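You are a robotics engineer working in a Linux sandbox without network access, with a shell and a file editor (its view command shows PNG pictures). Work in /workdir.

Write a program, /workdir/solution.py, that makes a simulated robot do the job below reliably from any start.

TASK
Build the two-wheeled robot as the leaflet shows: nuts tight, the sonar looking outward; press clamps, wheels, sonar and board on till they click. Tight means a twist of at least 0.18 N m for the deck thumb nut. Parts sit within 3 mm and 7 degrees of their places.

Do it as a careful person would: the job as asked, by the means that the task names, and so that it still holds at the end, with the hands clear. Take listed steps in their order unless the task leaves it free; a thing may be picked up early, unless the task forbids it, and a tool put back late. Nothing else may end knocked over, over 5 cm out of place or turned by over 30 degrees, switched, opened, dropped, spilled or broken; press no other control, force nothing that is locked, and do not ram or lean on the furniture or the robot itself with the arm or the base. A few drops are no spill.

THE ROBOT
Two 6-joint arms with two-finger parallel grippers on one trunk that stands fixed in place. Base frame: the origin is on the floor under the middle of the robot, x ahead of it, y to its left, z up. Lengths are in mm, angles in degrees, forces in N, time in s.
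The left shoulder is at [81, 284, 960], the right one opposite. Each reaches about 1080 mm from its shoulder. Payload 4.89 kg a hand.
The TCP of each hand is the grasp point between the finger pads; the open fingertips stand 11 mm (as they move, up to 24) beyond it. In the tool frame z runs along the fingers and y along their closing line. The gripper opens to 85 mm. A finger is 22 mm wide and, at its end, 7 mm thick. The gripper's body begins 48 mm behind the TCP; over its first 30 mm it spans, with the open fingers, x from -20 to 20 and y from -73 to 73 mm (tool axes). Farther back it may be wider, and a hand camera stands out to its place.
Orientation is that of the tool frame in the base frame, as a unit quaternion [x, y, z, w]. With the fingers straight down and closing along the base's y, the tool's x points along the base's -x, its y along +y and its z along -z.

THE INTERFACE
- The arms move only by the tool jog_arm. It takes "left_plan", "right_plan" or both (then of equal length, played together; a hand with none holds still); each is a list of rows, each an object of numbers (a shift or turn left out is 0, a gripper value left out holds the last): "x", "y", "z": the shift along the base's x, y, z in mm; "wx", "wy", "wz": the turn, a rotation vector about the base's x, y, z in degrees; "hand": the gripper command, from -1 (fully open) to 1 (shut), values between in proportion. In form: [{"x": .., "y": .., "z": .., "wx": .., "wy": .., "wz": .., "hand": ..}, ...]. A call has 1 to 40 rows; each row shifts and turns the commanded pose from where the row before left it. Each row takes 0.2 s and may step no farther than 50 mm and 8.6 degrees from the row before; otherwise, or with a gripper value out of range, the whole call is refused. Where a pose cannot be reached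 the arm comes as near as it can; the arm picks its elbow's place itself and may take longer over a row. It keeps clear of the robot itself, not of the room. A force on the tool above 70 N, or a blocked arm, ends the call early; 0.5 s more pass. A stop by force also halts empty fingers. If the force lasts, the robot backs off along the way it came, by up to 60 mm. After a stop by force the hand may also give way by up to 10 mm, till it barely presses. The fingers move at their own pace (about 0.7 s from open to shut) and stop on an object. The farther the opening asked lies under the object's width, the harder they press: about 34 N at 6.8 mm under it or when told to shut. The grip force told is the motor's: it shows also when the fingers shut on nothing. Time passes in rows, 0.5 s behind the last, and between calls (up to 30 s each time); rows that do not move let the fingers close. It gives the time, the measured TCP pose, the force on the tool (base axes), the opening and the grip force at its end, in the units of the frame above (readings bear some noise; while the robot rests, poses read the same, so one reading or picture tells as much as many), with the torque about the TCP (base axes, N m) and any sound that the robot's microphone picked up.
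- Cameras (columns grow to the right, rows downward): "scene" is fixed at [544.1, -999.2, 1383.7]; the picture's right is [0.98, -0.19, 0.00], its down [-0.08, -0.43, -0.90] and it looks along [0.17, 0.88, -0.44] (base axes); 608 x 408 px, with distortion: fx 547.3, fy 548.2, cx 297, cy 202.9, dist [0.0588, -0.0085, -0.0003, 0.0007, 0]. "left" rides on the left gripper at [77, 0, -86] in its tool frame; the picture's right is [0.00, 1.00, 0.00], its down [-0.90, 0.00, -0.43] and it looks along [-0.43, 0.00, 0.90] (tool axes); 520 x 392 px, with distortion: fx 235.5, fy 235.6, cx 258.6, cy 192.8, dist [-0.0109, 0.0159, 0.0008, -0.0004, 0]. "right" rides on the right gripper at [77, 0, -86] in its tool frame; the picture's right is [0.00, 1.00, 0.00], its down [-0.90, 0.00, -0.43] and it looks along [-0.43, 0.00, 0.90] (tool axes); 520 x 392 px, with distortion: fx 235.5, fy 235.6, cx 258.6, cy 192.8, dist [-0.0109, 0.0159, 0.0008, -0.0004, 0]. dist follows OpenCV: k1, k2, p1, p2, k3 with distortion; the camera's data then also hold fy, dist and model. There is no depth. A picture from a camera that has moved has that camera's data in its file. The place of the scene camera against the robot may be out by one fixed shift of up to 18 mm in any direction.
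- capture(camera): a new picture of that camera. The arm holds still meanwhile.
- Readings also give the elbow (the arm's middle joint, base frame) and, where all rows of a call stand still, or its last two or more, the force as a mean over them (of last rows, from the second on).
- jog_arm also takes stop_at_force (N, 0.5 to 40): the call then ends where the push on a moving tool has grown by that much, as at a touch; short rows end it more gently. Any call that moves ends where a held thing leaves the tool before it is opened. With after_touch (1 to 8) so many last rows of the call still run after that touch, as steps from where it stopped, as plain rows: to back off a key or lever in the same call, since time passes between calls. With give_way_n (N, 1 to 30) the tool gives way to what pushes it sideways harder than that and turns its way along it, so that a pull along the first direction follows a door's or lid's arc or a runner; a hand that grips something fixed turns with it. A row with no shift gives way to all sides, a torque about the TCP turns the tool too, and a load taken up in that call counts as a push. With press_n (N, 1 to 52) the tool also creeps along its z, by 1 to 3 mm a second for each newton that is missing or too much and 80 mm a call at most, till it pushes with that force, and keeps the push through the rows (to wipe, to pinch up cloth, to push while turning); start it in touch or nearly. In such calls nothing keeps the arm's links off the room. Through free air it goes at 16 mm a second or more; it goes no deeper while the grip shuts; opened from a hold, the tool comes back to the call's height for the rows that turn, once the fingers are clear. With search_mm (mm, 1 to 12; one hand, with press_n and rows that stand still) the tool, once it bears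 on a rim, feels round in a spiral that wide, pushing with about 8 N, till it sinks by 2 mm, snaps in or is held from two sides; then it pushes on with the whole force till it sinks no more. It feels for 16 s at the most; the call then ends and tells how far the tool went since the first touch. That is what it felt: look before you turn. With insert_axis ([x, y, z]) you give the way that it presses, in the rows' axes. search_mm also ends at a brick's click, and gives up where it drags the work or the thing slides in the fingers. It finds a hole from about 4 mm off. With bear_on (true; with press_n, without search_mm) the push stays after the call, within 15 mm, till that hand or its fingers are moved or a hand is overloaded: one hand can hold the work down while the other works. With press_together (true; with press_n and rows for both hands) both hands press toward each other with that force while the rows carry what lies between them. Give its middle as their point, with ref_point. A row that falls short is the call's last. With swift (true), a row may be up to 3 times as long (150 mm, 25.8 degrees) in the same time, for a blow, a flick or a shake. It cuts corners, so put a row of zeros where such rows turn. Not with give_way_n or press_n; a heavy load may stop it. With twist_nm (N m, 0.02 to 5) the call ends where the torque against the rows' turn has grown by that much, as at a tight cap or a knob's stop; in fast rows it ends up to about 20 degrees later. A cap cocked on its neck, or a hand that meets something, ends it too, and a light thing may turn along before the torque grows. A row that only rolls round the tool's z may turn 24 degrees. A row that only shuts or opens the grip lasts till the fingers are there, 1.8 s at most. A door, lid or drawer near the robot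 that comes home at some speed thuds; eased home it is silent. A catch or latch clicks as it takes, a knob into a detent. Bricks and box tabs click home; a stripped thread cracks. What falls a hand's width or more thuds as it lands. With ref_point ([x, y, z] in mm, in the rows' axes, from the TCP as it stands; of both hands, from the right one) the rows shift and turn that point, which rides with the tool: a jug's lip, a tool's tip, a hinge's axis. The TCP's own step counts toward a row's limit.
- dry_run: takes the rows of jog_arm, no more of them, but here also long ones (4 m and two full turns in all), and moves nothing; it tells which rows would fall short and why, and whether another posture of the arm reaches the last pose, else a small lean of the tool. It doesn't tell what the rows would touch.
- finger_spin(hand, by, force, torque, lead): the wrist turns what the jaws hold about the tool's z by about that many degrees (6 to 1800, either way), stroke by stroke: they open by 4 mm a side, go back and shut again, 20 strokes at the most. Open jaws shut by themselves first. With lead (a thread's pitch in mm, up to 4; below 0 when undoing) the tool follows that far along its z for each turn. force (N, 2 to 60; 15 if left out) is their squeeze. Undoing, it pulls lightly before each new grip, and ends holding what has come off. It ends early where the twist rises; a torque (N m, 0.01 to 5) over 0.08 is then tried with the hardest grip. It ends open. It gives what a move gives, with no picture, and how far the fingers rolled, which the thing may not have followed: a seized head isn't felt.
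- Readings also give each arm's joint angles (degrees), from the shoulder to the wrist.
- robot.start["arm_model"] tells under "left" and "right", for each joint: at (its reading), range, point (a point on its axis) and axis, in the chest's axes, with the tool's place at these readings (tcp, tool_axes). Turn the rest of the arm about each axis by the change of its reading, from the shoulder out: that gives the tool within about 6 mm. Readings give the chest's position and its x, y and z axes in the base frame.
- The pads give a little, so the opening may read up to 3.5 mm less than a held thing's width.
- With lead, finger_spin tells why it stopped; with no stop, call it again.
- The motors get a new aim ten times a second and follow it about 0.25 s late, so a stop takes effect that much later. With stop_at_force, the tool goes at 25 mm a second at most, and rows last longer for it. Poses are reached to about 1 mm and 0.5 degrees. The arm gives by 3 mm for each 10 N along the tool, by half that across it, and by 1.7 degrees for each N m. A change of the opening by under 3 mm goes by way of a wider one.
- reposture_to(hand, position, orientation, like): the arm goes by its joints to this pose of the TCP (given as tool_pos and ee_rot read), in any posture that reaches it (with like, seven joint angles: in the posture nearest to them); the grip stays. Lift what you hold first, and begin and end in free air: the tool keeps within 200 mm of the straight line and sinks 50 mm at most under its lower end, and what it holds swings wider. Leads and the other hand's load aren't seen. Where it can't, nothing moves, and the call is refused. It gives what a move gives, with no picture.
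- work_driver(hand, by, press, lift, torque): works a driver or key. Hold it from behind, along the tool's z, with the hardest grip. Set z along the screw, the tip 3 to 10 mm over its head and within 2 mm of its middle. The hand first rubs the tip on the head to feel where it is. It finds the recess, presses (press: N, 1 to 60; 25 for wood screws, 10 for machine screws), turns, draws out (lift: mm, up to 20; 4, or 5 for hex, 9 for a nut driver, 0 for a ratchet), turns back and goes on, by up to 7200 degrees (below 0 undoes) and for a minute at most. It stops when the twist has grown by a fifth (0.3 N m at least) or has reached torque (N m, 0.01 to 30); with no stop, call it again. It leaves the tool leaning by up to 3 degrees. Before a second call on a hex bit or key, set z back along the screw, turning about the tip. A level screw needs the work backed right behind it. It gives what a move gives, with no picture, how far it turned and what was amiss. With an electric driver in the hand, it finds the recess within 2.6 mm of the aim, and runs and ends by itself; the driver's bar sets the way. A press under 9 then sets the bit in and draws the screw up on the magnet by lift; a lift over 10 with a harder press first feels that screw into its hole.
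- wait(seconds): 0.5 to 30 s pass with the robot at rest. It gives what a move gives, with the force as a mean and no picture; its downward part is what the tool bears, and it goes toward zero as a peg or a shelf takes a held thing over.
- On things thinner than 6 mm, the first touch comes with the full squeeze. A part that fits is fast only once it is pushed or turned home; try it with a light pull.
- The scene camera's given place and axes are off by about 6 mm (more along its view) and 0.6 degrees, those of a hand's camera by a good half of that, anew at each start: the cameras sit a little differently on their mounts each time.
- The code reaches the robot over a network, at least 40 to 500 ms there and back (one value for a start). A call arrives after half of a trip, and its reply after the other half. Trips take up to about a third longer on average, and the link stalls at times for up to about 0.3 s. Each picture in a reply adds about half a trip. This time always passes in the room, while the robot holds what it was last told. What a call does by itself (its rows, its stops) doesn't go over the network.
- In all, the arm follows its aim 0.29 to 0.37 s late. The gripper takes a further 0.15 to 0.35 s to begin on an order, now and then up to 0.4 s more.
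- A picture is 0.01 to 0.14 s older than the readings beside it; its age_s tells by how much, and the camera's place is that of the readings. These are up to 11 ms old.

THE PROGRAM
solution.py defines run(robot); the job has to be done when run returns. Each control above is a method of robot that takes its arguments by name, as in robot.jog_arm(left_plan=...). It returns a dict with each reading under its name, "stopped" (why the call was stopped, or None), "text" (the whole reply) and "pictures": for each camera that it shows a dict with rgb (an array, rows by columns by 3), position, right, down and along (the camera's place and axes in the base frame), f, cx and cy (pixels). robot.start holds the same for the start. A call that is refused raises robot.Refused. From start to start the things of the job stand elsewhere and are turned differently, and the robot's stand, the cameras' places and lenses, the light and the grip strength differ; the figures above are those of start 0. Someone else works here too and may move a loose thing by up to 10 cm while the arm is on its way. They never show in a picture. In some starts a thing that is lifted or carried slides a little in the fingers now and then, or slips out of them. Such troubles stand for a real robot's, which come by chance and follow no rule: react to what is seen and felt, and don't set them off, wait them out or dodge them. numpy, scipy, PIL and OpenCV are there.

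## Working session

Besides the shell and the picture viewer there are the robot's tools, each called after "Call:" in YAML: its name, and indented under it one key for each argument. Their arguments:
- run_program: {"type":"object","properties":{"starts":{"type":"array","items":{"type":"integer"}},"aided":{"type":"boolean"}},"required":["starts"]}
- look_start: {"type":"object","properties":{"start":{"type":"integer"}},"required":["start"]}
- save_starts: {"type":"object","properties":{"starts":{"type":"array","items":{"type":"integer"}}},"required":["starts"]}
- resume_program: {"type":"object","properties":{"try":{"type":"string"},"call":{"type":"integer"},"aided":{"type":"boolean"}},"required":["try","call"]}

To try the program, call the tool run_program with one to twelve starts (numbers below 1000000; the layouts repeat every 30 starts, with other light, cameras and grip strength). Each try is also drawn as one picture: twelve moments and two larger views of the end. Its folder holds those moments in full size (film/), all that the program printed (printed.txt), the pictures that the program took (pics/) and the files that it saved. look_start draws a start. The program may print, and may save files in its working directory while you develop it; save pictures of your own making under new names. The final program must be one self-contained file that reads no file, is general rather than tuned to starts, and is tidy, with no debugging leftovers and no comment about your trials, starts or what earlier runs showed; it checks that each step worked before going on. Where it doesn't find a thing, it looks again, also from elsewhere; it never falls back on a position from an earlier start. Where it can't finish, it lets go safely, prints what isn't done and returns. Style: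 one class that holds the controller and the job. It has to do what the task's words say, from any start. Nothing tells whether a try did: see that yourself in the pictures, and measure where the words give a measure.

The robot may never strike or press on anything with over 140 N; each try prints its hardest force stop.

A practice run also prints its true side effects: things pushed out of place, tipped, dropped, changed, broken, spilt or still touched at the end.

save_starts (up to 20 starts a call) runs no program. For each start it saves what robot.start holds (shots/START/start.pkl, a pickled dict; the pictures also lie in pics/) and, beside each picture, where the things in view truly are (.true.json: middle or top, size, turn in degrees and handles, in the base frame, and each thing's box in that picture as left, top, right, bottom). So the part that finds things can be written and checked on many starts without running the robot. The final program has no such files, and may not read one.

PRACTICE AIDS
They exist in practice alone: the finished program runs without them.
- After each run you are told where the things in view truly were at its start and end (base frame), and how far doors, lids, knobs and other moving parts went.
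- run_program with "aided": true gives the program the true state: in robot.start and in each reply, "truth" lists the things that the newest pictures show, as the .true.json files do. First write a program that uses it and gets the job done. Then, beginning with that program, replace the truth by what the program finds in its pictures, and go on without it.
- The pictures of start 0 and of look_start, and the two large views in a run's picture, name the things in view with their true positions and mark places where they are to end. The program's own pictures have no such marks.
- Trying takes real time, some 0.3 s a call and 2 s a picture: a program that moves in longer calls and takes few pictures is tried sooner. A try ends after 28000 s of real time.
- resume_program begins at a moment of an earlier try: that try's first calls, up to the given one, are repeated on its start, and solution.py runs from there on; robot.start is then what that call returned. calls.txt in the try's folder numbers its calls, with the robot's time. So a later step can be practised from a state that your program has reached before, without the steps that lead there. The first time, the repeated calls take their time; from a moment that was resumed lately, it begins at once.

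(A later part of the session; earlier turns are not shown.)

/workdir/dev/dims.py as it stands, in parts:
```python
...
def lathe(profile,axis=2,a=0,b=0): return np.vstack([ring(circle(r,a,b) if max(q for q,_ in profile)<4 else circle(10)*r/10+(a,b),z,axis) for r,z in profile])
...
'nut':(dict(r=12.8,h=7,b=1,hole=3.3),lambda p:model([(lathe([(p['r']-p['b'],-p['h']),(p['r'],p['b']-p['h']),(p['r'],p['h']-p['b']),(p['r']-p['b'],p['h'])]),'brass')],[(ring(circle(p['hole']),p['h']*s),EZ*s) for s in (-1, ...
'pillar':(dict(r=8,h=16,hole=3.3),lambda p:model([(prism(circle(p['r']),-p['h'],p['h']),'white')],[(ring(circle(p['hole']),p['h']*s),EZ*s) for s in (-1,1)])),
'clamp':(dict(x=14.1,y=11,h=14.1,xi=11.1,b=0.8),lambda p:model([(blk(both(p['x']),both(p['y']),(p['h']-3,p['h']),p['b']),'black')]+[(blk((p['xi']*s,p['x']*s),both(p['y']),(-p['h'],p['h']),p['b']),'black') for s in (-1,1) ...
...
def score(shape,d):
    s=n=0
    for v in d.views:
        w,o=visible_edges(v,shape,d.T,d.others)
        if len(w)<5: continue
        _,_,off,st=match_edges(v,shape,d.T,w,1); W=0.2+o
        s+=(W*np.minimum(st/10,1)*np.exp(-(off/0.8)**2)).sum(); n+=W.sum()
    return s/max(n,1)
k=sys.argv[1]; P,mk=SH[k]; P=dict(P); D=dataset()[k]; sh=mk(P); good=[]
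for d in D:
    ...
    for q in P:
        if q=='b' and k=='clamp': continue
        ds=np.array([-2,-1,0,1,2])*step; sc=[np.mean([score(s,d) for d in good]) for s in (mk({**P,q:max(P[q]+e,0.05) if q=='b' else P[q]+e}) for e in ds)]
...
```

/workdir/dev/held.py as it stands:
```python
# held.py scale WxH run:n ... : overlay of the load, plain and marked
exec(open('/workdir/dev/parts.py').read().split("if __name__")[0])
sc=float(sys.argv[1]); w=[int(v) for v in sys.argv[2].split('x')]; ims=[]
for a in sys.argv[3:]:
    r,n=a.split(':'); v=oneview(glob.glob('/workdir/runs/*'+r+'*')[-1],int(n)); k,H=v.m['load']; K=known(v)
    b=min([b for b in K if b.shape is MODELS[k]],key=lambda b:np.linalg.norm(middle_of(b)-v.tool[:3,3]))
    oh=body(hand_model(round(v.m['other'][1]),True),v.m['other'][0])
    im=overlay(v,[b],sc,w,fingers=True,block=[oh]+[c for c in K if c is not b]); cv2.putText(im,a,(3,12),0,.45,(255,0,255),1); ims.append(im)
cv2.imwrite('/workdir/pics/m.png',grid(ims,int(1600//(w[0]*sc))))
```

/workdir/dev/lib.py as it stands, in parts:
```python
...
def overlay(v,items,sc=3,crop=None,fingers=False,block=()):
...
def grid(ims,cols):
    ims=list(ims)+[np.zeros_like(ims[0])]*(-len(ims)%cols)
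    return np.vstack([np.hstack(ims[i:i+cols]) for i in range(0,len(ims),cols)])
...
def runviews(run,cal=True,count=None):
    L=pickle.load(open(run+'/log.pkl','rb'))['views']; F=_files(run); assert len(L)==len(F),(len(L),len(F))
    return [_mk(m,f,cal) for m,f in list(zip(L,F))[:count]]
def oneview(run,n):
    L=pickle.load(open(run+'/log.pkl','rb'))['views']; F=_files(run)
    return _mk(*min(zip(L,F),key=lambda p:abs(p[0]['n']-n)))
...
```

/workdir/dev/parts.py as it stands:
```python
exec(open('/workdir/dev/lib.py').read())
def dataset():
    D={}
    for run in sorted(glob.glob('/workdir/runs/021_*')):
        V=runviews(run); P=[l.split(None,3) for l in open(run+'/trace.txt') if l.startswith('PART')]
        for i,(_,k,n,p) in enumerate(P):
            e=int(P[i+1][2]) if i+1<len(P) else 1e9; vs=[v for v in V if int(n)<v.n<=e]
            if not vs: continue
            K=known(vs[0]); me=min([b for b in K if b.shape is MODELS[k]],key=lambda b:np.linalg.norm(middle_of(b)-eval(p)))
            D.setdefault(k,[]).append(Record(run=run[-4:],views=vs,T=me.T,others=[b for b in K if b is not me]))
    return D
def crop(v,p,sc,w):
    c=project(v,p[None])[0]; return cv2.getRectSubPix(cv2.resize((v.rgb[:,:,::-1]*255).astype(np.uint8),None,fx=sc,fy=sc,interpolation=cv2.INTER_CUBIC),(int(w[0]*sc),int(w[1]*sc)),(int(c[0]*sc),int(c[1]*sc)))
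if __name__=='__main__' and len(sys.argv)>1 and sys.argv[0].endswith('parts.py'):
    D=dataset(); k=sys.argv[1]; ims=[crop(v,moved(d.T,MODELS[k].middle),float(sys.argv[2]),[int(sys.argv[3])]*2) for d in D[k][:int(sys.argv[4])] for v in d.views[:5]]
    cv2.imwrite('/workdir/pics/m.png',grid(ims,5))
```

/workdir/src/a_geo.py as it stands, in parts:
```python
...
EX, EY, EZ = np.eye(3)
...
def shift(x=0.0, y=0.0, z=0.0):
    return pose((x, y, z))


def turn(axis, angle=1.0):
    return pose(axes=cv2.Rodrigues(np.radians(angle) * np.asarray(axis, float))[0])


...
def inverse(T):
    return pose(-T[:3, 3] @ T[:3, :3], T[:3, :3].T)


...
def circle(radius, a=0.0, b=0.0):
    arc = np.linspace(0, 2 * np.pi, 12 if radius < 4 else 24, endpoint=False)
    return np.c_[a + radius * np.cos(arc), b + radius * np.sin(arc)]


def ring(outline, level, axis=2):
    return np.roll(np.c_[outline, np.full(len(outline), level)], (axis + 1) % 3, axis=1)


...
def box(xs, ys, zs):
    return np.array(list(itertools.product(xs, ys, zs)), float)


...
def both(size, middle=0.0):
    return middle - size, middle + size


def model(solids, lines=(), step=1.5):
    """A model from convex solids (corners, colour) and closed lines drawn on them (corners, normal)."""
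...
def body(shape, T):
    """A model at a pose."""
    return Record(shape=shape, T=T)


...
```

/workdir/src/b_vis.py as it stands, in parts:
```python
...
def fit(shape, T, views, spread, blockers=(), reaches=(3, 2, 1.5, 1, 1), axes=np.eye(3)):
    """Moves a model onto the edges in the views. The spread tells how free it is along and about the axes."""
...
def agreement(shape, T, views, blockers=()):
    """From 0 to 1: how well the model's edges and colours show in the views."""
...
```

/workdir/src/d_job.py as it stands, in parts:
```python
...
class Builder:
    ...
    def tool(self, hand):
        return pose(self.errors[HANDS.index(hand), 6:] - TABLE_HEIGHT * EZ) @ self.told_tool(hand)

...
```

```bash
cd /workdir; T() { awk "/#$2 /,/#$3 /" runs/$1/trace.txt | sed "s/'//g; s/, / /g; s/^  //" | cut -c1-105; }; T 023_start1029 207 269 | tail -n +5; echo; T 023_start1022 441 510 | grep -v refine | head -18; grep -h "#34[0-9] " runs/023_start1022/trace.txt | cut -c1-100 | head -3
```

```text
#224 hold [-0.17 -0.24 0.74] [0.1 0.2 0.0] [0.67 0.72] truth[0.1 -0.2 -0.9]
#224 chassis True [0.15 -1.09 0.00|0.0 0.0 -0.1] 0.78 truth[-0.5 -0.6 -0.0]
#229 chassis True [-0.08 -0.18 -0.00|0.0 -0.0 -0.1] 0.66 truth[-0.6 -0.8 0.0]
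#231 feel 2.8 [0.0 0.0 2.8] [0.4 0.0 0.3] [0.01 -0.02 0.0] True 0.1
#232 steady left [-34.7 -18.6 53.5|-139.8 0.1 1.7] [-1.4 0.1 7.9]
#234 chassis True [0.02 0.07 0.00|0.0 0.0 0.0] 0.65 truth[-0.6 -0.7 -0.0]
#236 feel 11.8 [-0.9 -11.7 0.3] [-0.1 0.0 -0.2] [-0.05 -0.02 0.0] True 51.5
#239 chassis True [-0.02 0.09 -0.00|0.0 -0.0 -0.0] 0.66 truth[-0.6 -0.6 -0.0]
#241 feel 14.7 [0.3 -14.7 0.4] [-0.7 2.8 2.0] [0.03 0.04 0.0] True 51.5
#244 chassis True [-0.02 -0.00 0.00|-0.0 -0.0 -0.0] 0.65 truth[-0.6 -0.6 -0.0]
#247 feel 15.1 [-0.5 -15.0 1.3] [-0.2 0.5 1.5] [0.01 -0.05 -0.01] True 51.5
#250 chassis True [-0.01 0.02 0.00|0.0 0.0 -0.0] 0.65 truth[-0.6 -0.6 -0.0]
#252 feel 0.4 [-0.1 -0.4 -0.3] [-0.6 -0.8 -0.2] [0.01 0.01 0.03] False 51.5
#266 press False 14 13.5 [-0.2 -1.3 -1.0]
#269 chassis False [0.00 -0.00 0.00|0.0 0.0 0.0] 0.18 truth[1.4 15.4 -0.0]

t887 #441 do_step sonar
#450 pick sonar right w46 g0.0 cost6.0 lean 40>50 roll 88>-16 open 62>56
#465 hold [-0.95 0.37 -0.25] [0.1 -0.5 0.2] [0.51 0.62] truth[0.1 0.0 -0.6]
#465 chassis True [0.31 0.10 -0.00|-0.0 0.0 -0.1] 0.65 truth[1.0 -0.4 -0.0]
#467 feel 7.6 [-0.2 -0.3 7.6] [0.4 -0.3 -1.8] [-0.03 -0.05 -0.01] True 46.0
#470 hold [0.0 0.0 0.0] [0.0 0.0 0.0] [0.47 0.56] truth[0.2 -0.2 -0.4]
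#470 chassis False [0.00 0.00 0.00|0.0 0.0 0.0] 0.25 truth[1.0 -0.4 4.0]
#470 SETBACK the chassis has moved
#470 put [694.1 -78.7 11.4|103.4 89.9 15.5]
#474 feel 4.8 [0.4 1.4 4.7] [-0.6 -0.2 -0.2] [0.01 -0.01 0.01] True 46.0
#483 chassis True [1.16 0.29 0.00|0.0 0.0 -0.0] 0.77 truth[0.1 -0.2 -0.0]
t986 #483 do_step sonar
#494 pick sonar right w46 g0.0 cost6.0 lean 40>50 roll 88>-16 open 62>56
#505 hold [2.81 0.01 1.6] [-0.5 13.5 0.5] [0.69 0.43] truth[4.0 0.8 -2.8]
#505 chassis True [-0.09 -0.44 -0.00|-0.0 -0.0 0.3] 0.65 truth[0.0 -0.6 0.0]
#507 feel 11.8 [-0.1 -0.8 11.8] [0.3 0.3 2.3] [0.0 0.03 0.01] True 45.9
#510 hold [0.0 0.0 0.0] [0.0 0.0 0.0] [0.53 0.42] truth[4.2 0.7 -1.8]
  #344 hold [0.0, 0.0, 0.0] [0.0, 0.0, 0.0] ['0.64', '0.60'] truth[0.5, -0.1, -0.1]
  #344 chassis True [-0.18 -0.18 0.00|0.0 -0.0 0.0] 0.74 truth[0.3, 0.3, -0.0]
   #346 stopped stopped in row 3 (left hand): the held thing left the tool; the commanded pose is no
```

```bash
cd /workdir; export OMP_NUM_THREADS=1; python dev/held.py 2.5 160x130 023_start1022:464 023_start1022:465 023_start1022:509 023_start1022:510
```

```text
(no output)
```

View /workdir/pics/m.png

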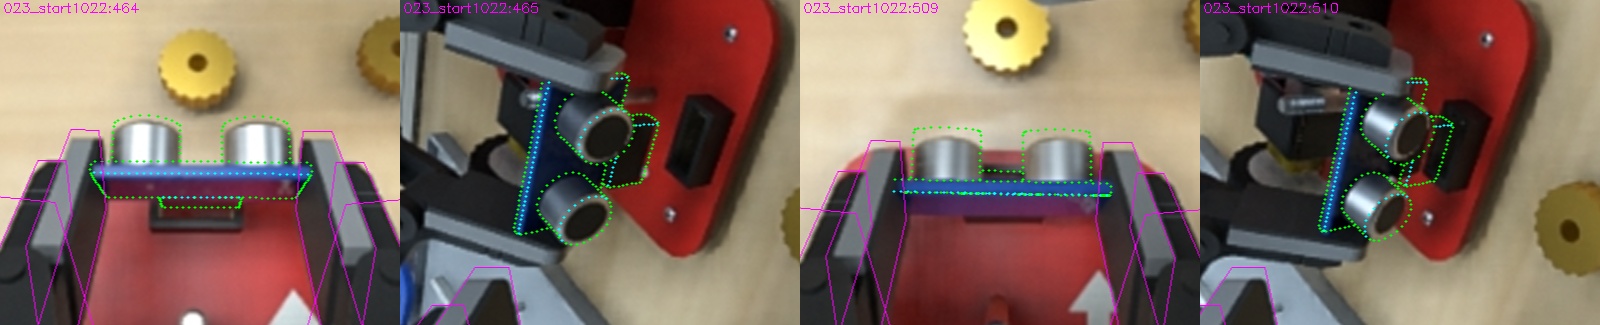

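```bash
cd /workdir; export OMP_NUM_THREADS=1; python - <<'EOF'
s=open('dev/dims.py').read()
s=s.replace("'pillar':(","""'sonar':(dict(x0=-2.8,x1=-0.3,y=23,z=11.5,px=2.8,py=10,pz=-23.5,r=7.8,c=12.7,cz=0,l=11.2,bb=1.0),lambda p:model([(box((p['x0'],p['x1']),both(p['y']),both(p['z'])),'blue'),(box(both(p['px']),both(p['py']),(p['pz'],-p['z'])),'black')]+[(lathe([(p['r'],p['x1']),(p['r'],p['l']-p['bb']),(p['r']-p['bb'],p['l'])],0,p['c']*s,p['cz']),None) for s in (-1,1)])),
'pillar':(""")
s=s.replace("q=='b' and k=='clamp'","q=='bb' or q=='b' and k=='clamp'")
s+='''
if k=='sonar':
    ims=[]
    for r,ns in (('023_start1022',(464,465)),('023_start1022',(469,470))):
        V=[oneview('/workdir/runs/'+r,n) for n in ns]; T=V[0].tool@V[0].m['load'][1]; T=fit(sh,T,V,(2,1,2,2,3,2)); print([agreement(sh,T,[v]) for v in V]); ims+=[overlay(v,[body(sh,T)],4,(100,80)) for v in V]
    a=grid([overlay(v,[body(sh,d.T)],4,(80,80)) for d in good[:1] for v in d.views[:5]],5)
    cv2.imwrite('/workdir/pics/m.png',np.vstack([a,grid(ims,4)]))
'''
open('dev/dims.py','w').write(s)
EOF
python dev/dims.py sonar 2>&1 | cut -c1-250 | tail -6
```

```text
1029 0.73 low 3.93 tilt 0.6 ([842.66, -296.33, 15.22], [172.8, 89.4, 17.9])
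0.3 {'x0': -2.64, 'x1': -0.9, 'y': 22.86, 'z': 11.39, 'px': 2.43, 'py': 10.07, 'pz': -23.29, 'r': 7.26, 'c': 12.1, 'cz': 0.03, 'l': 11.71, 'bb': 1.0} 0.744 [3.23, -0.7, -0.45, 3.54]
0.2 {'x0': -2.64, 'x1': -1.19, 'y': 22.85, 'z': 11.36, 'px': 2.43, 'py': 10.08, 'pz': -23.24, 'r': 6.86, 'c': 11.7, 'cz': 0.06, 'l': 11.8, 'bb': 1.0} 0.776 [3.48, -0.52, -0.41, 3.5]
0.1 {'x0': -2.71, 'x1': -1.26, 'y': 22.84, 'z': 11.35, 'px': 2.47, 'py': 10.08, 'pz': -23.23, 'r': 6.66, 'c': 11.62, 'cz': 0.04, 'l': 11.77, 'bb': 1.0} 0.775 [3.51, -0.51, -0.38, 3.47]
[np.float64(0.3570900192727268), np.float64(0.5811359029764885)]
[np.float64(0.3202413486072799), np.float64(0.5159767255225001)]
```

View /workdir/pics/m.png

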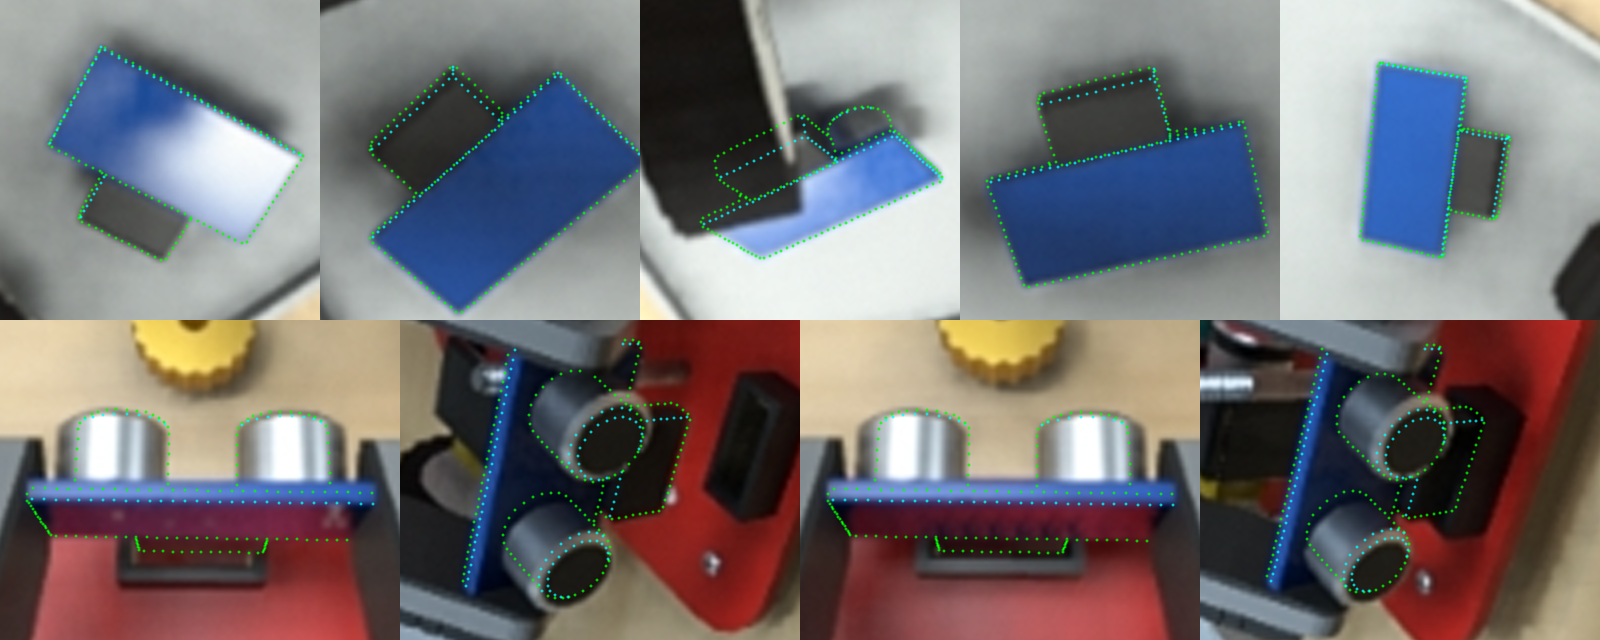

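```bash
cd /workdir; export OMP_NUM_THREADS=1; cat > /tmp/t.py <<'EOF'
src=open('/workdir/dev/dims.py').read(); exec(src[:src.index('k=sys.argv[1]')])
def mk(p): return model([(box((p['x0'],p['x1']),both(22.9),both(11.4)),'blue'),(box(both(2.5),both(10),(-23.3,-11.4)),'black')]+[(lathe([(p['r'],p['x1']),(p['r'],p['l']-p['bb']),(p['r']-p['bb'],p['l'])],0,p['c']*s,p['cz']),None) for s in (-1,1)],[(ring(circle(p['ri'],p['c']*s,p['cz']),p['l'],0),EX) for s in (-1,1)])
P=dict(x0=-2.7,x1=-0.3,r=7.9,c=12.7,cz=0,l=11,bb=0.6,ri=6)
AV=[v for v in runviews('/workdir/runs/023_start1022') if v.m['load'] and v.m['load'][0]=='sonar']; print([v.n for v in AV])
pairs=[[a,b] for a,b in zip(AV,AV[1:]) if b.n==a.n+1 and a.hand!=b.hand]; pairs=pairs[:3]+pairs[-2:]; sh=mk(P); good=[]
for V in pairs:
    T0=V[0].tool@V[0].m['load'][1]; pads=V[0].tool@shift(z=15)
    F=[fit(sh,pads@turn(EY,a)@inverse(pads)@T0,V,(2,1,2,2,3,2)) for a in (-14,0,14)]; print([[round(float(agreement(sh,T,[v])),2) for v in V] for T in F])
    good.append(Record(views=V,others=[],T=max(F,key=lambda T:agreement(sh,T,V[1:]))))
for step in (0.3,0.2,0.15):
    for d in good: d.T=fit(mk(P),d.T,d.views,(2,1,2,2,2,2),reaches=(1.5,1,1))
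    for q in P:
        if q in('bb','x0'): continue
        ds=np.array([-2,-1,0,1,2])*step; sc=[np.mean([score(s,d) for d in good]) for s in (mk({**P,q:P[q]+e}) for e in ds)]
        c=np.polyfit(ds,sc,2); e=np.clip(-c[1]/2/c[0],ds[0],ds[-1]) if c[0]<0 else ds[np.argmax(sc)]; P[q]=round(float(P[q]+e),2)
    print(P,'%.3f'%max(sc))
sh=mk(P); print([[round(float(agreement(sh,d.T,[v])),2) for v in d.views] for d in good])
cv2.imwrite('/workdir/pics/m.png',grid([overlay(v,[body(sh,d.T)],4,(100,80)) for d in (good[0],good[2]) for v in d.views],4))
EOF
python /tmp/t.py
```

```text
[464, 465, 469, 470, 504, 505, 509, 510, 514, 515, 519, 520, 524, 525, 529, 530, 534, 535, 539, 540, 544, 545, 549, 550, 554, 555, 559, 560, 564, 565, 569, 570, 618, 619, 623, 624]
[[0.35, 0.54], [0.42, 0.68], [0.34, 0.45]]
[[0.28, 0.55], [0.37, 0.61], [0.3, 0.5]]
[[0.3, 0.54], [0.41, 0.7], [0.21, 0.48]]
[[0.32, 0.55], [0.42, 0.69], [0.32, 0.48]]
[[0.3, 0.58], [0.44, 0.65], [0.3, 0.49]]
{'x0': -2.7, 'x1': -0.14, 'r': 7.83, 'c': 12.87, 'cz': 0.01, 'l': 10.93, 'bb': 0.6, 'ri': 6.17} 0.574
{'x0': -2.7, 'x1': -0.03, 'r': 7.85, 'c': 12.91, 'cz': -0.02, 'l': 10.97, 'bb': 0.6, 'ri': 6.19} 0.572
{'x0': -2.7, 'x1': 0.05, 'r': 7.86, 'c': 12.91, 'cz': -0.06, 'l': 11.02, 'bb': 0.6, 'ri': 6.2} 0.574
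[[0.46, 0.69], [0.35, 0.66], [0.42, 0.73], [0.44, 0.71], [0.47, 0.67]]
```

View /workdir/pics/m.png

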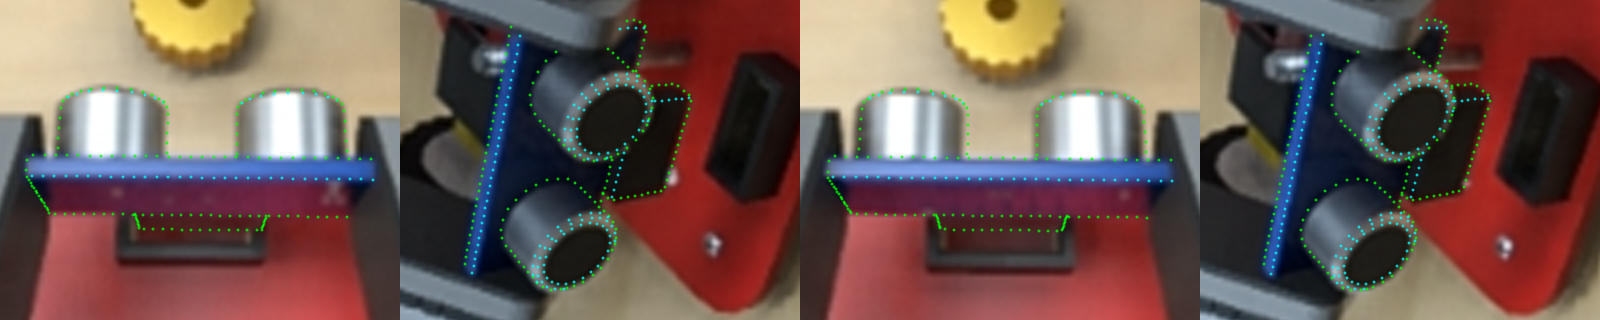

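```bash
cd /workdir; sed -n 228,233p runs/023_start1029/calls.txt; cat > solution.py <<'EOF'
def run(robot):
    def show(n,r): print(n,r['left_tool_pos'],r['left_ft_force'],r['right_tool_pos'],r['right_ft_force'],(r['stopped'] or '')[:90])
    show('start',robot.start)
    show('touch',robot.jog_arm(left_plan=[{'z':-2}]*16+[{},{}],stop_at_force=3))
    try: r=robot.jog_arm(left_plan=[{}]*8,press_n=20,bear_on=True,insert_axis=[0,0,-1]); print(r['text'][:500])
    except robot.Refused as e:
        print('refused',e); r=robot.jog_arm(left_plan=[{}]*8,press_n=20,bear_on=True)
    show('press',r)
    show('wait',robot.wait(seconds=1))
    show('down',robot.jog_arm(right_plan=[{'z':-1}]*14+[{},{}],stop_at_force=3))
    show('wait',robot.wait(seconds=1))
    show('up',robot.jog_arm(right_plan=[{'z':3},{},{}]))
    show('off',robot.jog_arm(left_plan=[{'z':5}]*4+[{},{}]))
EOF
```

```text
228 502.3 s jog_arm
229 502.5 s capture
230 504.1 s jog_arm
231 506.1 s jog_arm
232 508.1 s jog_arm
233 508.1 s capture
```

Call:
resume_program:
  try: "023_start1029"
  call: 229

```text
start 1029: the program ran to its end; ended at 516 s after 7 calls; force stops 0; side effects: none; picture: runs/024_start1029/film.png
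truly, at the start (base frame, mm): robot chassis middle [812.0, -72.0, 770.0], turned 158.0 degrees; drive motor middle [675.0, 98.0, 754.0], turned -93.0 degrees; deck pillar middle [652.0, -140.0, 756.0], turned -2.0 degrees; drive motor middle [675.0, -258.0, 754.0], turned -89.0 degrees; deck pillar middle [579.0, -64.0, 756.0], turned 100.0 degrees; battery pack middle [932.0, 155.0, 750.0], turned -171.0 degrees; top deck middle [754.0, 281.0, 754.0], turned -176.0 degrees; motor clamp middle [718.0, 179.0, 758.0], turned -174.0 degrees; motor clamp middle [679.0, -189.0, 756.0], turned 3.0 degrees; drive wheel middle [675.0, 215.0, 770.0], turned 71.0 degrees; drive wheel middle [675.0, -375.0, 770.0], turned 69.0 degrees; deck thumb nut middle [654.0, 305.0, 747.0], turned -57.0 degrees; deck thumb nut middle [776.0, -345.0, 751.0], turned 61.0 degrees; control board middle [817.0, -504.0, 749.0], turned 58.0 degrees; sonar head middle [848.0, -294.0, 751.0], turned -65.0 degrees; first robot tray middle [740.0, 145.0, 747.0], turned -90.0 degrees
truly, at the end (base frame, mm): robot chassis middle [721.0, -70.0, 770.0], turned -90.0 degrees; drive motor middle [721.0, -38.0, 766.0], turned -88.0 degrees; deck pillar middle [652.0, -140.0, 756.0], turned -2.0 degrees; drive motor middle [721.0, -103.0, 770.0], turned -90.0 degrees; deck pillar middle [579.0, -64.0, 756.0], turned 100.0 degrees; battery pack middle [756.0, -72.0, 765.0], turned -90.0 degrees; top deck middle [754.0, 281.0, 754.0], turned -176.0 degrees; motor clamp middle [681.0, 102.0, 758.0], turned -174.0 degrees; motor clamp middle [679.0, -190.0, 756.0], turned 3.0 degrees; drive wheel middle [675.0, 215.0, 770.0], turned 70.0 degrees; drive wheel middle [673.0, -374.0, 770.0], turned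 180.0 degrees; deck thumb nut middle [654.0, 305.0, 747.0], turned -57.0 degrees; deck thumb nut middle [776.0, -345.0, 751.0], turned 61.0 degrees; control board middle [817.0, -504.0, 749.0], turned 58.0 degrees; sonar head middle [848.0, -294.0, 751.0], turned -65.0 degrees; second robot tray middle [740.0, -305.0, 747.0], turned -90.0 degrees
start [759.1, -51.9, 821.4] [-0.2, 0.9, -0.8] [675.6, -371.3, 838.2] [0.4, -0.4, 0.2] 
touch [758.5, -52.8, 795.1] [0.5, 0.4, 0.6] [675.6, -371.3, 838.2] [0.2, 0.7, 0.3] stopped in row 17 (left hand): the force on the tool changed by as much as was asked; the 
t: 505.2
left_tool_pos: [758.8, -52.6, 794.6]
left_ee_rot: [0.004, 0.936, -0.352, -0.004]
left_ft_force: [-5.7, 2.4, 19.4]
left_mean force: [-4.72, 1.26, 16.85]
left_still pressing with: 20
left_wrist_torque: [-0.25, 0.02, -0.02]
left_width: 0.2
left_finger_force: 18.2
left_joint angles: [14.0, 55.7, 0.0, 72.6, 139.4, 50.1, 17.5]
left_elbow: [399.7, 326.8, 1203.8]
right_tool_pos: [675.2, -371.3, 838.6]
right_ee_rot: [-0.705, 0.709, -0.004, 0.009]
right_ft_force: [0.5, 0.0, 0.5]
right_mean force:
press [758.8, -52.6, 794.6] [-5.7, 2.4, 19.4] [675.2, -371.3, 838.6] [0.5, 0.0, 0.5] 
wait [758.9, -52.6, 794.6] [-5.5, 0.4, 19.5] [675.2, -371.3, 838.6] [-0.3, -0.9, 0.2] 
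down [759.0, -52.7, 794.6] [-4.0, 1.0, 19.1] [675.4, -371.4, 825.0] [0.4, 0.0, 0.5] 
wait [759.0, -52.6, 794.3] [-3.4, 1.4, 19.5] [675.4, -371.4, 825.0] [0.4, -0.9, 0.6] 
up [759.1, -52.6, 794.3] [-4.0, 0.1, 19.4] [675.1, -371.3, 827.4] [0.0, 0.1, 0.2] 
off [758.2, -53.0, 803.3] [-0.1, -0.4, -0.2] [675.6, -371.3, 827.0] [-0.9, -0.3, 1.0]
```

```bash
cd /workdir && ls && ls dev runs | head -80 && wc -l src/* && cat src/a_geo.py
```

```text
dev
pics
runs
shots
solution.py
src
start0
dev:
base.py
cal009.pkl
det0.py
det1.py
det2.py
det3.py
det4.py
dims.py
ed.py
geo.py
held.py
hook.py
lay.py
lib.py
meas.pkl
measure.py
mk.sh
mont.py
ov.py
parts.py
pr.sh
sharp.py
sum.py
survey_script.py
t1.py
tab.py
tr.sh
vis0.py
x1.py
x2.py
x3.py
x4.py
x5.py
x6.py
x7.py
x8.py
xl.py

runs:
002_start1
004_start1
005_start4
007_start271
008_start271
009_start1020
009_start1021
009_start1022
009_start1023
009_start1024
009_start1025
009_start1026
009_start1027
009_start1028
009_start1029
010_start1026
011_start1026
012_start1026
013_start1026
014_start1026
015_start1026
016_start1026
017_start1021
018_start1021
019_start1020
019_start1021
019_start1022
019_start1023
020_start1021
020_start1022
021_start1024
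021_start1027
021_start1028
021_start1029
022_start1021
022_start1022
022_start1026
022_start1029
023_start1021
023_start1022
  307 src/a_geo.py
  326 src/b_vis.py
  147 src/c_plan.py
  579 src/d_job.py
 1359 total
"""Builds the two-wheeled robot of the leaflet.

Every part is a small solid model. The models are fitted to the edges in the hand cameras'
pictures, and they serve to plan grips and paths that touch nothing else.
Lengths are in mm and angles in degrees. Poses are 4 x 4 matrices in the table's frame,
which has the base's x and y, and z = 0 on the table top.
"""
import functools
import itertools
import re
from types import SimpleNamespace as Record

import cv2
import numpy as np
from scipy.spatial import ConvexHull
from scipy.spatial.transform import Rotation

EX, EY, EZ = np.eye(3)
TABLE_HEIGHT = 740.0
TRAY_FLOOR = 4.0
CELL = 2.0
BELIEVABLE, CONVINCING = 0.45, 0.66
HANDS = ('left', 'right')
SIDES = {'left': 1, 'right': -1}


# ---------------------------------------------------------------- poses

def unit(v):
    return v / np.maximum(np.linalg.norm(v, axis=-1, keepdims=True), 1e-9)


def pose(place=(0, 0, 0), axes=np.eye(3)):
    T = np.eye(4)
    T[:3, :3], T[:3, 3] = axes, place
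    return T


def shift(x=0.0, y=0.0, z=0.0):
    return pose((x, y, z))


def turn(axis, angle=1.0):
    return pose(axes=cv2.Rodrigues(np.radians(angle) * np.asarray(axis, float))[0])


def twist(v):
    """A shift (first three numbers) and a rotation vector (last three) as a pose."""
    return pose(v[:3]) @ turn(v[3:])


def inverse(T):
    return pose(-T[:3, 3] @ T[:3, :3], T[:3, :3].T)


def moved(T, points):
    return points @ T[:3, :3].T + T[:3, 3]


def rotation_vector(R):
    return np.degrees(Rotation.from_matrix(R[:3, :3]).as_rotvec())


def distance(A, B):
    return np.linalg.norm(A[:3, 3] - B[:3, 3])


def angle_between(a, b):
    return np.degrees(np.arccos(np.clip(a @ b, -1, 1)))


def heading(T):
    return np.degrees(np.arctan2(T[1, 0], T[0, 0]))


def swing(a, b):
    """The shortest rotation that takes the direction a to b."""
    return turn(unit(np.cross(a, b) + 1e-6 * np.cross(a, (1, 0.001, 0))), angle_between(a, b))


# ---------------------------------------------------------------- solid models

def rectangle(x, y, radius):
    arc = np.radians(np.linspace(0, 90, 6))
    corner = np.c_[x - radius + radius * np.cos(arc), y - radius + radius * np.sin(arc)]
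    return np.vstack([corner, corner[::-1] * (-1, 1), -corner, corner[::-1] * (1, -1)])


def circle(radius, a=0.0, b=0.0):
    arc = np.linspace(0, 2 * np.pi, 12 if radius < 4 else 24, endpoint=False)
    return np.c_[a + radius * np.cos(arc), b + radius * np.sin(arc)]


def ring(outline, level, axis=2):
    return np.roll(np.c_[outline, np.full(len(outline), level)], (axis + 1) % 3, axis=1)


def prism(outline, low, high, axis=2):
    return np.vstack([ring(outline, low, axis), ring(outline, high, axis)])


def box(xs, ys, zs):
    return np.array(list(itertools.product(xs, ys, zs)), float)


def bevelled_box(xs, ys, zs, bevel):
    limits = np.sort([xs, ys, zs])
    return np.vstack([box(*limits + np.outer(inward, (1, -1))) for inward in bevel * (1 - np.eye(3))])


def both(size, middle=0.0):
    return middle - size, middle + size


def model(solids, lines=(), step=1.5):
    """A model from convex solids (corners, colour) and closed lines drawn on them (corners, normal)."""
    planes, edges, spots, colours = [], [], [], []

    def add_edge(a, b, left, right, drawn):
        count = max(1, round(np.linalg.norm(b - a) / step))
        sharp = drawn or left @ right < 0.8
        edges.extend(np.r_[a + (b - a) * (i + 0.5) / count, unit(b - a), left, right, sharp] for i in range(count))

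    chance = np.random.default_rng(0)
    for corners, colour in solids:
        hull = ConvexHull(corners)
        normals = hull.equations[:, :3]
        planes.append(np.unique(hull.equations.round(4), axis=0))
        for i, (triangle, neighbours) in enumerate(zip(hull.simplices, hull.neighbors)):
            for k, j in enumerate(neighbours):
                if j > i and normals[i] @ normals[j] < 0.9999:
                    add_edge(*corners[np.delete(triangle, k)], normals[i], normals[j], False)
            a, b, c = corners[triangle]
            count = chance.poisson(np.linalg.norm(np.cross(b - a, c - a)) / (10 * step ** 2)) if colour else 0
            spots.extend(np.r_[mix @ corners[triangle], normals[i]] for mix in chance.dirichlet((1, 1, 1), count))
            colours += [colour] * count
    for line, normal in lines:
        for a, b in zip(line, np.roll(line, -1, axis=0)):
            add_edge(a, b, normal, normal, True)
    edges, spots = np.array(edges), np.reshape(spots, (-1, 6))
    corners = np.vstack([corners for corners, _ in solids])
    middle = (corners.min(0) + corners.max(0)) / 2
    return Record(solids=solids, corners=corners, middle=middle, radius=np.linalg.norm(corners - middle, axis=1).max(),
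                  probes=np.vstack([corners, edges[::2, :3]]),
                  planes=np.vstack(planes).astype(np.float32), first=np.cumsum([0] + [len(p) for p in planes[:-1]]),
                  points=edges[:, :3], tangents=edges[:, 3:6], left=edges[:, 6:9], right=edges[:, 9:12],
                  sharp=edges[:, 12] > 0, spots=spots[:, :3], normals=spots[:, 3:], colours=np.array(colours))


def body(shape, T):
    """A model at a pose."""
    return Record(shape=shape, T=T)


def middle_of(thing):
    return moved(thing.T, thing.shape.middle)


def lowest(shape, T):
    return (shape.corners @ T[2, :3]).min() + T[2, 3]


def outside_by(shape, points):
    """How far each point lies outside the model, at least; negative within it."""
    height = shape.planes[:, :3] @ points.T.astype(np.float32) + shape.planes[:, 3:]
    return np.maximum.reduceat(height, shape.first).min(0)


def hides(shape, points, eye):
    """Which of the points the model hides from the eye."""
    height = shape.planes[:, :3] @ points.T.astype(np.float32) + shape.planes[:, 3:] + np.float32(0.05)
    rate = (shape.planes[:, :3] @ eye + shape.planes[:, 3]).astype(np.float32)[:, None] - height
    cut = -height / np.where(abs(rate) < 1e-6, np.float32(1e-6), rate)
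    enter = np.maximum.reduceat(np.where(rate < -1e-6, cut, 0), shape.first)
    leave = np.minimum.reduceat(np.where(rate < -1e-6, 1, cut), shape.first)
    return (np.maximum(enter, 0) < np.minimum(leave, 1)).any(0)


def chassis_model():
    """x points to the front, where the sonar's socket is."""
    solids = [(prism(rectangle(79, 49, 16.3), 8, 12), 'red'), (box(both(6.35, 68.2), both(13.35), (12, 22)), 'black'),
              (box(both(11), both(46.5), (12, 16)), 'red'), (box(both(11), both(2.8), (16, 22)), 'red')]
    solids += [(prism(circle(2.8, x), 12, 60), None) for x in STUDS]
    for s in (-1, 1):
        solids += [(box(both(13.5), (46.5 * s, 49 * s), (12, 22)), 'red'), (box((11 * s, 13.5 * s), both(14.2), (12, 24)), 'red'),
                   (box(both(18.4, -35), (25.9 * s, 28.4 * s), (12, 16)), 'red'),
                   (box((15.9 * s - 35, 18.4 * s - 35), both(28.4), (12, 16)), 'red')]
        solids += [(box((11 * q, 13.5 * q), (37.8 * s, 46.5 * s), (12, 24)), 'red') for q in (-1, 1)]
        solids += [(box(both(4, 63.5 * q), both(4, 35 * s), (0, 8)), None) for q in (-1, 1)]
    arrow = np.array([[0, 0], [-11, 8], [-11, 3], [-20, 3], [-20, -3], [-11, -3], [-11, -8]]) + (46.2, -28)
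    mouth = rectangle(3.5, 10.5, 0.1)[::6] + (68.2, 0)
    return model(solids, [(ring(arrow, 12), EZ), (ring(mouth, 22), EZ)], 2.5)


def tray_model(side):
    """The left (1) or the right (-1) tray with its holders."""
    solids = [(box(both(125), both(110), (0, TRAY_FLOOR)), 'grey'), (prism(circle(2.8, 0, -70 * side), 4, 14), None),
              (box(both(18, -65), both(11, 70 * side), (4, 9)), None)]
    for s in (-1, 1):
        solids += [(box((122 * s, 125 * s), both(110), (4, 14)), 'grey'), (box(both(125), (107 * s, 110 * s), (4, 14)), 'grey')]
    if side > 0:
        solids += [(box((48, 98), both(3, y), (4, 13)), None) for y in (55, -15)]
    else:
        solids.append((box(both(6.5, 75), both(14, 55), (4, 14)), None))
    return model(solids, step=4)


def leaflet_model():
    """The origin is the middle of the sheet's lower edge; x points to the back."""
    return model([(prism(np.array([[0, 0], [265, 153], [0, 200]]), -210, 210, 1), 'paper')], step=8)


STUDS = (36.0, -64.0)
MODELS = {
    'chassis': chassis_model(),
    'left tray': tray_model(1),
    'right tray': tray_model(-1),
    'leaflet': leaflet_model(),
    'next place': model([(box((0, 260), (315, 760), (0, 330)), None), (box((250, 520), (170, 760), (0, 70)), None)], step=20),
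    'work zone': model([(box(both(95), both(62), (2, 70)), None), (box(both(55), both(98), (2, 70)), None)], step=10),
    'battery': model([(bevelled_box(both(14.95), both(24.95), both(10), 3), 'teal')]),
    'motor': model([(bevelled_box(both(9.9), (-2.1, 14), both(9.9), 1.1), 'yellow'), (prism(circle(9.9), -23.1, -1.5, 1), None),
                    (prism(circle(9.9), -26.9, -23.1, 1), 'black'), (prism(circle(3.3), 14, 18.2, 1), None),
                    (np.vstack([prism(circle(2.1), 18.2, 27.9, 1), ring(circle(0.9), 29.2, 1)]), None)]),
    'clamp': model([(bevelled_box(both(14.1), both(11), (11.2, 14.2), 0.7), 'black')]
                   + [(bevelled_box((10.9 * s, 14.1 * s), both(11), both(14.2), 0.7), 'black') for s in (-1, 1)]),
    'wheel': model([(prism(circle(25.8), -8, 8, 1), 'black'), (prism(circle(19), 7, 8.1, 1), 'yellow'),
                    (prism(circle(19), -8.1, -7, 1), 'grey')]),
    'sonar': model([(box((-2.8, -0.3), both(23), both(11.5)), 'blue'), (box(both(2.8), both(10), (-23.5, -11.5)), 'black')]
                   + [(prism(circle(7.8, 12.7 * s), -0.3, 11.2, 0), None) for s in (-1, 1)]),
    'pillar': model([(prism(circle(8), -16, 16), 'white')], [(ring(circle(3.3), 16 * s), EZ * s) for s in (-1, 1)]),
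    'deck': model([(prism(rectangle(64, 27, 12.4), 0, 5), 'blue')]
                  + [(box(both(20.3), both(3.25, 16 * s), (5, 12)), 'black') for s in (-1, 1)],
                  [(ring(circle(3.55, x), z), normal) for x in (-50, 50) for z, normal in ((5, EZ), (0, -EZ))], 2),
    'nut': model([(prism(circle(12.7), -7, 7), 'brass')], [(ring(circle(3.3), 7 * s), EZ * s) for s in (-1, 1)]),
    'board': model([(box(both(25), both(21), (8.3, 9.9)), 'green'), (box(both(12), both(9), (9.9, 18.8)), None)]
                   + [(box(both(17), both(1.2, 16 * s), (0, 8.3)), None) for s in (-1, 1)]),
}


def tip_length(width):
    """How far the fingertips stand beyond the TCP at an opening."""
    return np.sqrt(57.5 ** 2 - (width / 2 - 5.7) ** 2) - 33


@functools.lru_cache(maxsize=None)
def hand_model(width, whole):
    """The gripper in the tool frame; if whole, with its body and camera."""
    inner, tip = width / 2, tip_length(width)
    solids = [box(both(20), both(38), (-80, -48))]
    for s in (-1, 1):
        links = np.array([[inner + 1, tip - 36], [inner + 15, tip - 34], [inner + 30, tip - 42], [min(inner, 8), -52],
                          [63 + width / 8, -62 - width / 4], [30, -98]]) * (s, 1)
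        solids += [box(both(11), (inner * s, (inner + 6.5) * s), (tip - 37.5, tip)),
                   box(both(7.5), ((inner + 6.5) * s, (inner + 12.5) * s), (tip - 45, tip - 7)), prism(links, -19, 19, 0)]
    if whole:
        solids += [prism(circle(40), -150, -80), prism(circle(50), -300, -150), box((-56, 0), both(30), (-118, -79)),
                   box((0, 98), both(30), (-116, -81))]
    return model([(corners, None) for corners in solids], step=30)


# ---------------------------------------------------------------- the kinds of parts

def turns(axis, count):
    return [turn(axis, 360 * i / count) for i in range(count)]


def kind_of(name, colour, ups, likes, pinches, count=1, believable=BELIEVABLE):
    """A kind of thing.

    ups: its axes that may point up when it lies still, the usual one first.
    likes: the turns that leave it looking the same.
    pinches: (closing axis, width, point between the pads, how far the fingertips pass that point), the best first.
    """
    shape, grips = MODELS[name], []
    for rank, (axis, width, point, depth) in enumerate(pinches):
        for about, side in itertools.product(turns(axis, 36), (1, -1)):
            along = moved(about, -EZ if abs(axis[2]) < 0.5 else EX)
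            place = np.array(point) + along * (depth - tip_length(width))
            grips.append(Record(T=pose(place, np.c_[np.cross(side * axis, along), side * axis, along]), width=width, cost=0.9 * rank))
    rests = [shift(z=-moved(swing(up, EZ), shape.corners)[:, 2].min()) @ swing(up, EZ) for up in ups]
    return Record(name=name, shape=shape, colour=colour, count=count, believable=believable, rests=rests, likes=np.array(likes), grips=grips,
                  tools=np.array(likes) @ np.array([grip.T for grip in grips])[:, None])


HALF = turns(EZ, 2)
ROUND = [a @ b for a in turns(EZ, 12) for b in turns(EX, 2)]
KINDS = {kind.name: kind for kind in [
    kind_of('chassis', 'red', [EZ], [np.eye(4)],
            [(moved(about, EX), 5.6, (x, 0, 48), 10) for x in STUDS for about in turns(EZ, 8)[:4]], believable=0.2),
    kind_of('deck', 'blue', [EZ, -EZ], HALF, [(EY, 38.5, (0, 0, 9), 2.5), (EY, 54, (0, 0, 2.5), 3), (EY, 54, (0, 0, 2.5), 0),
                                              (EY, 38.5, (0, 0, 9), 0), (EY, 54, (0, 0, 2.5), -3)]),
    kind_of('battery', 'teal', [EZ, EX, EY], [a @ b for a in HALF for b in turns(EX, 2)],
            [(EY, 50, (0, 0, 0), 3), (EX, 30, (0, 0, 0), 3), (EY, 50, (0, 0, 0), -2), (EX, 30, (0, 0, 0), -2), (EZ, 20, (0, 0, 0), 3)]),
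    kind_of('board', 'green', [EZ, -EZ, EY], HALF,
            [(EY, 18, (0, 0, 14.5), 3), (EX, 24, (0, 0, 14.5), 3)]
            + [(axis, width, (0, 0, 9.1), depth) for depth in (4, 0) for axis, width in ((EY, 42), (EX, 50))]),
    kind_of('sonar', 'blue', [-EX, EX, EY, -EY, -EZ], [np.eye(4)],
            [(EY, 46, (-1.5, 0, 0), 4.5), (EY, 46, (-1.5, 0, 0), 1), (EZ, 35, (-1, 0, -6), 5), (EX, 14, (4.2, 0, 0), 5)]),
    kind_of('wheel', 'black', [EZ, EY, -EY], turns(EY, 24),
            [(EX, 51.6, (0, 0, 0), 8), (EX, 51.6, (0, 6, 0), 4), (EX, 51.6, (0, -6, 0), 4)], 2),
    kind_of('motor', 'yellow', [EZ, EY], turns(EY, 4), [(EX, 20, (0, 3, 5), 5.5), (EX, 20, (0, 3, 5), 2)], 2),
    kind_of('clamp', 'black', [EZ, EY, EX, -EZ], HALF,
            [(EX, 28.2, (0, 0, 8), 3), (EX, 28.2, (0, 0, 8), -1), (EX, 28.2, (0, 0, 0), 0), (EY, 22, (0, 0, 8), 3)], 2),
    kind_of('nut', 'brass', [EZ, EX], ROUND, [(EX, 25.6, (0, 0, 0), 3), (EX, 25.6, (0, 0, 0), 0), (EX, 25.6, (0, 0, 0), -3)], 2),
    kind_of('pillar', 'white', [EZ, EX], ROUND, [(EX, 16, (0, 0, 8), 6), (EX, 16, (0, 0, 8), 1), (EX, 16, (0, 0, 0), -2)], 2),
]}
```

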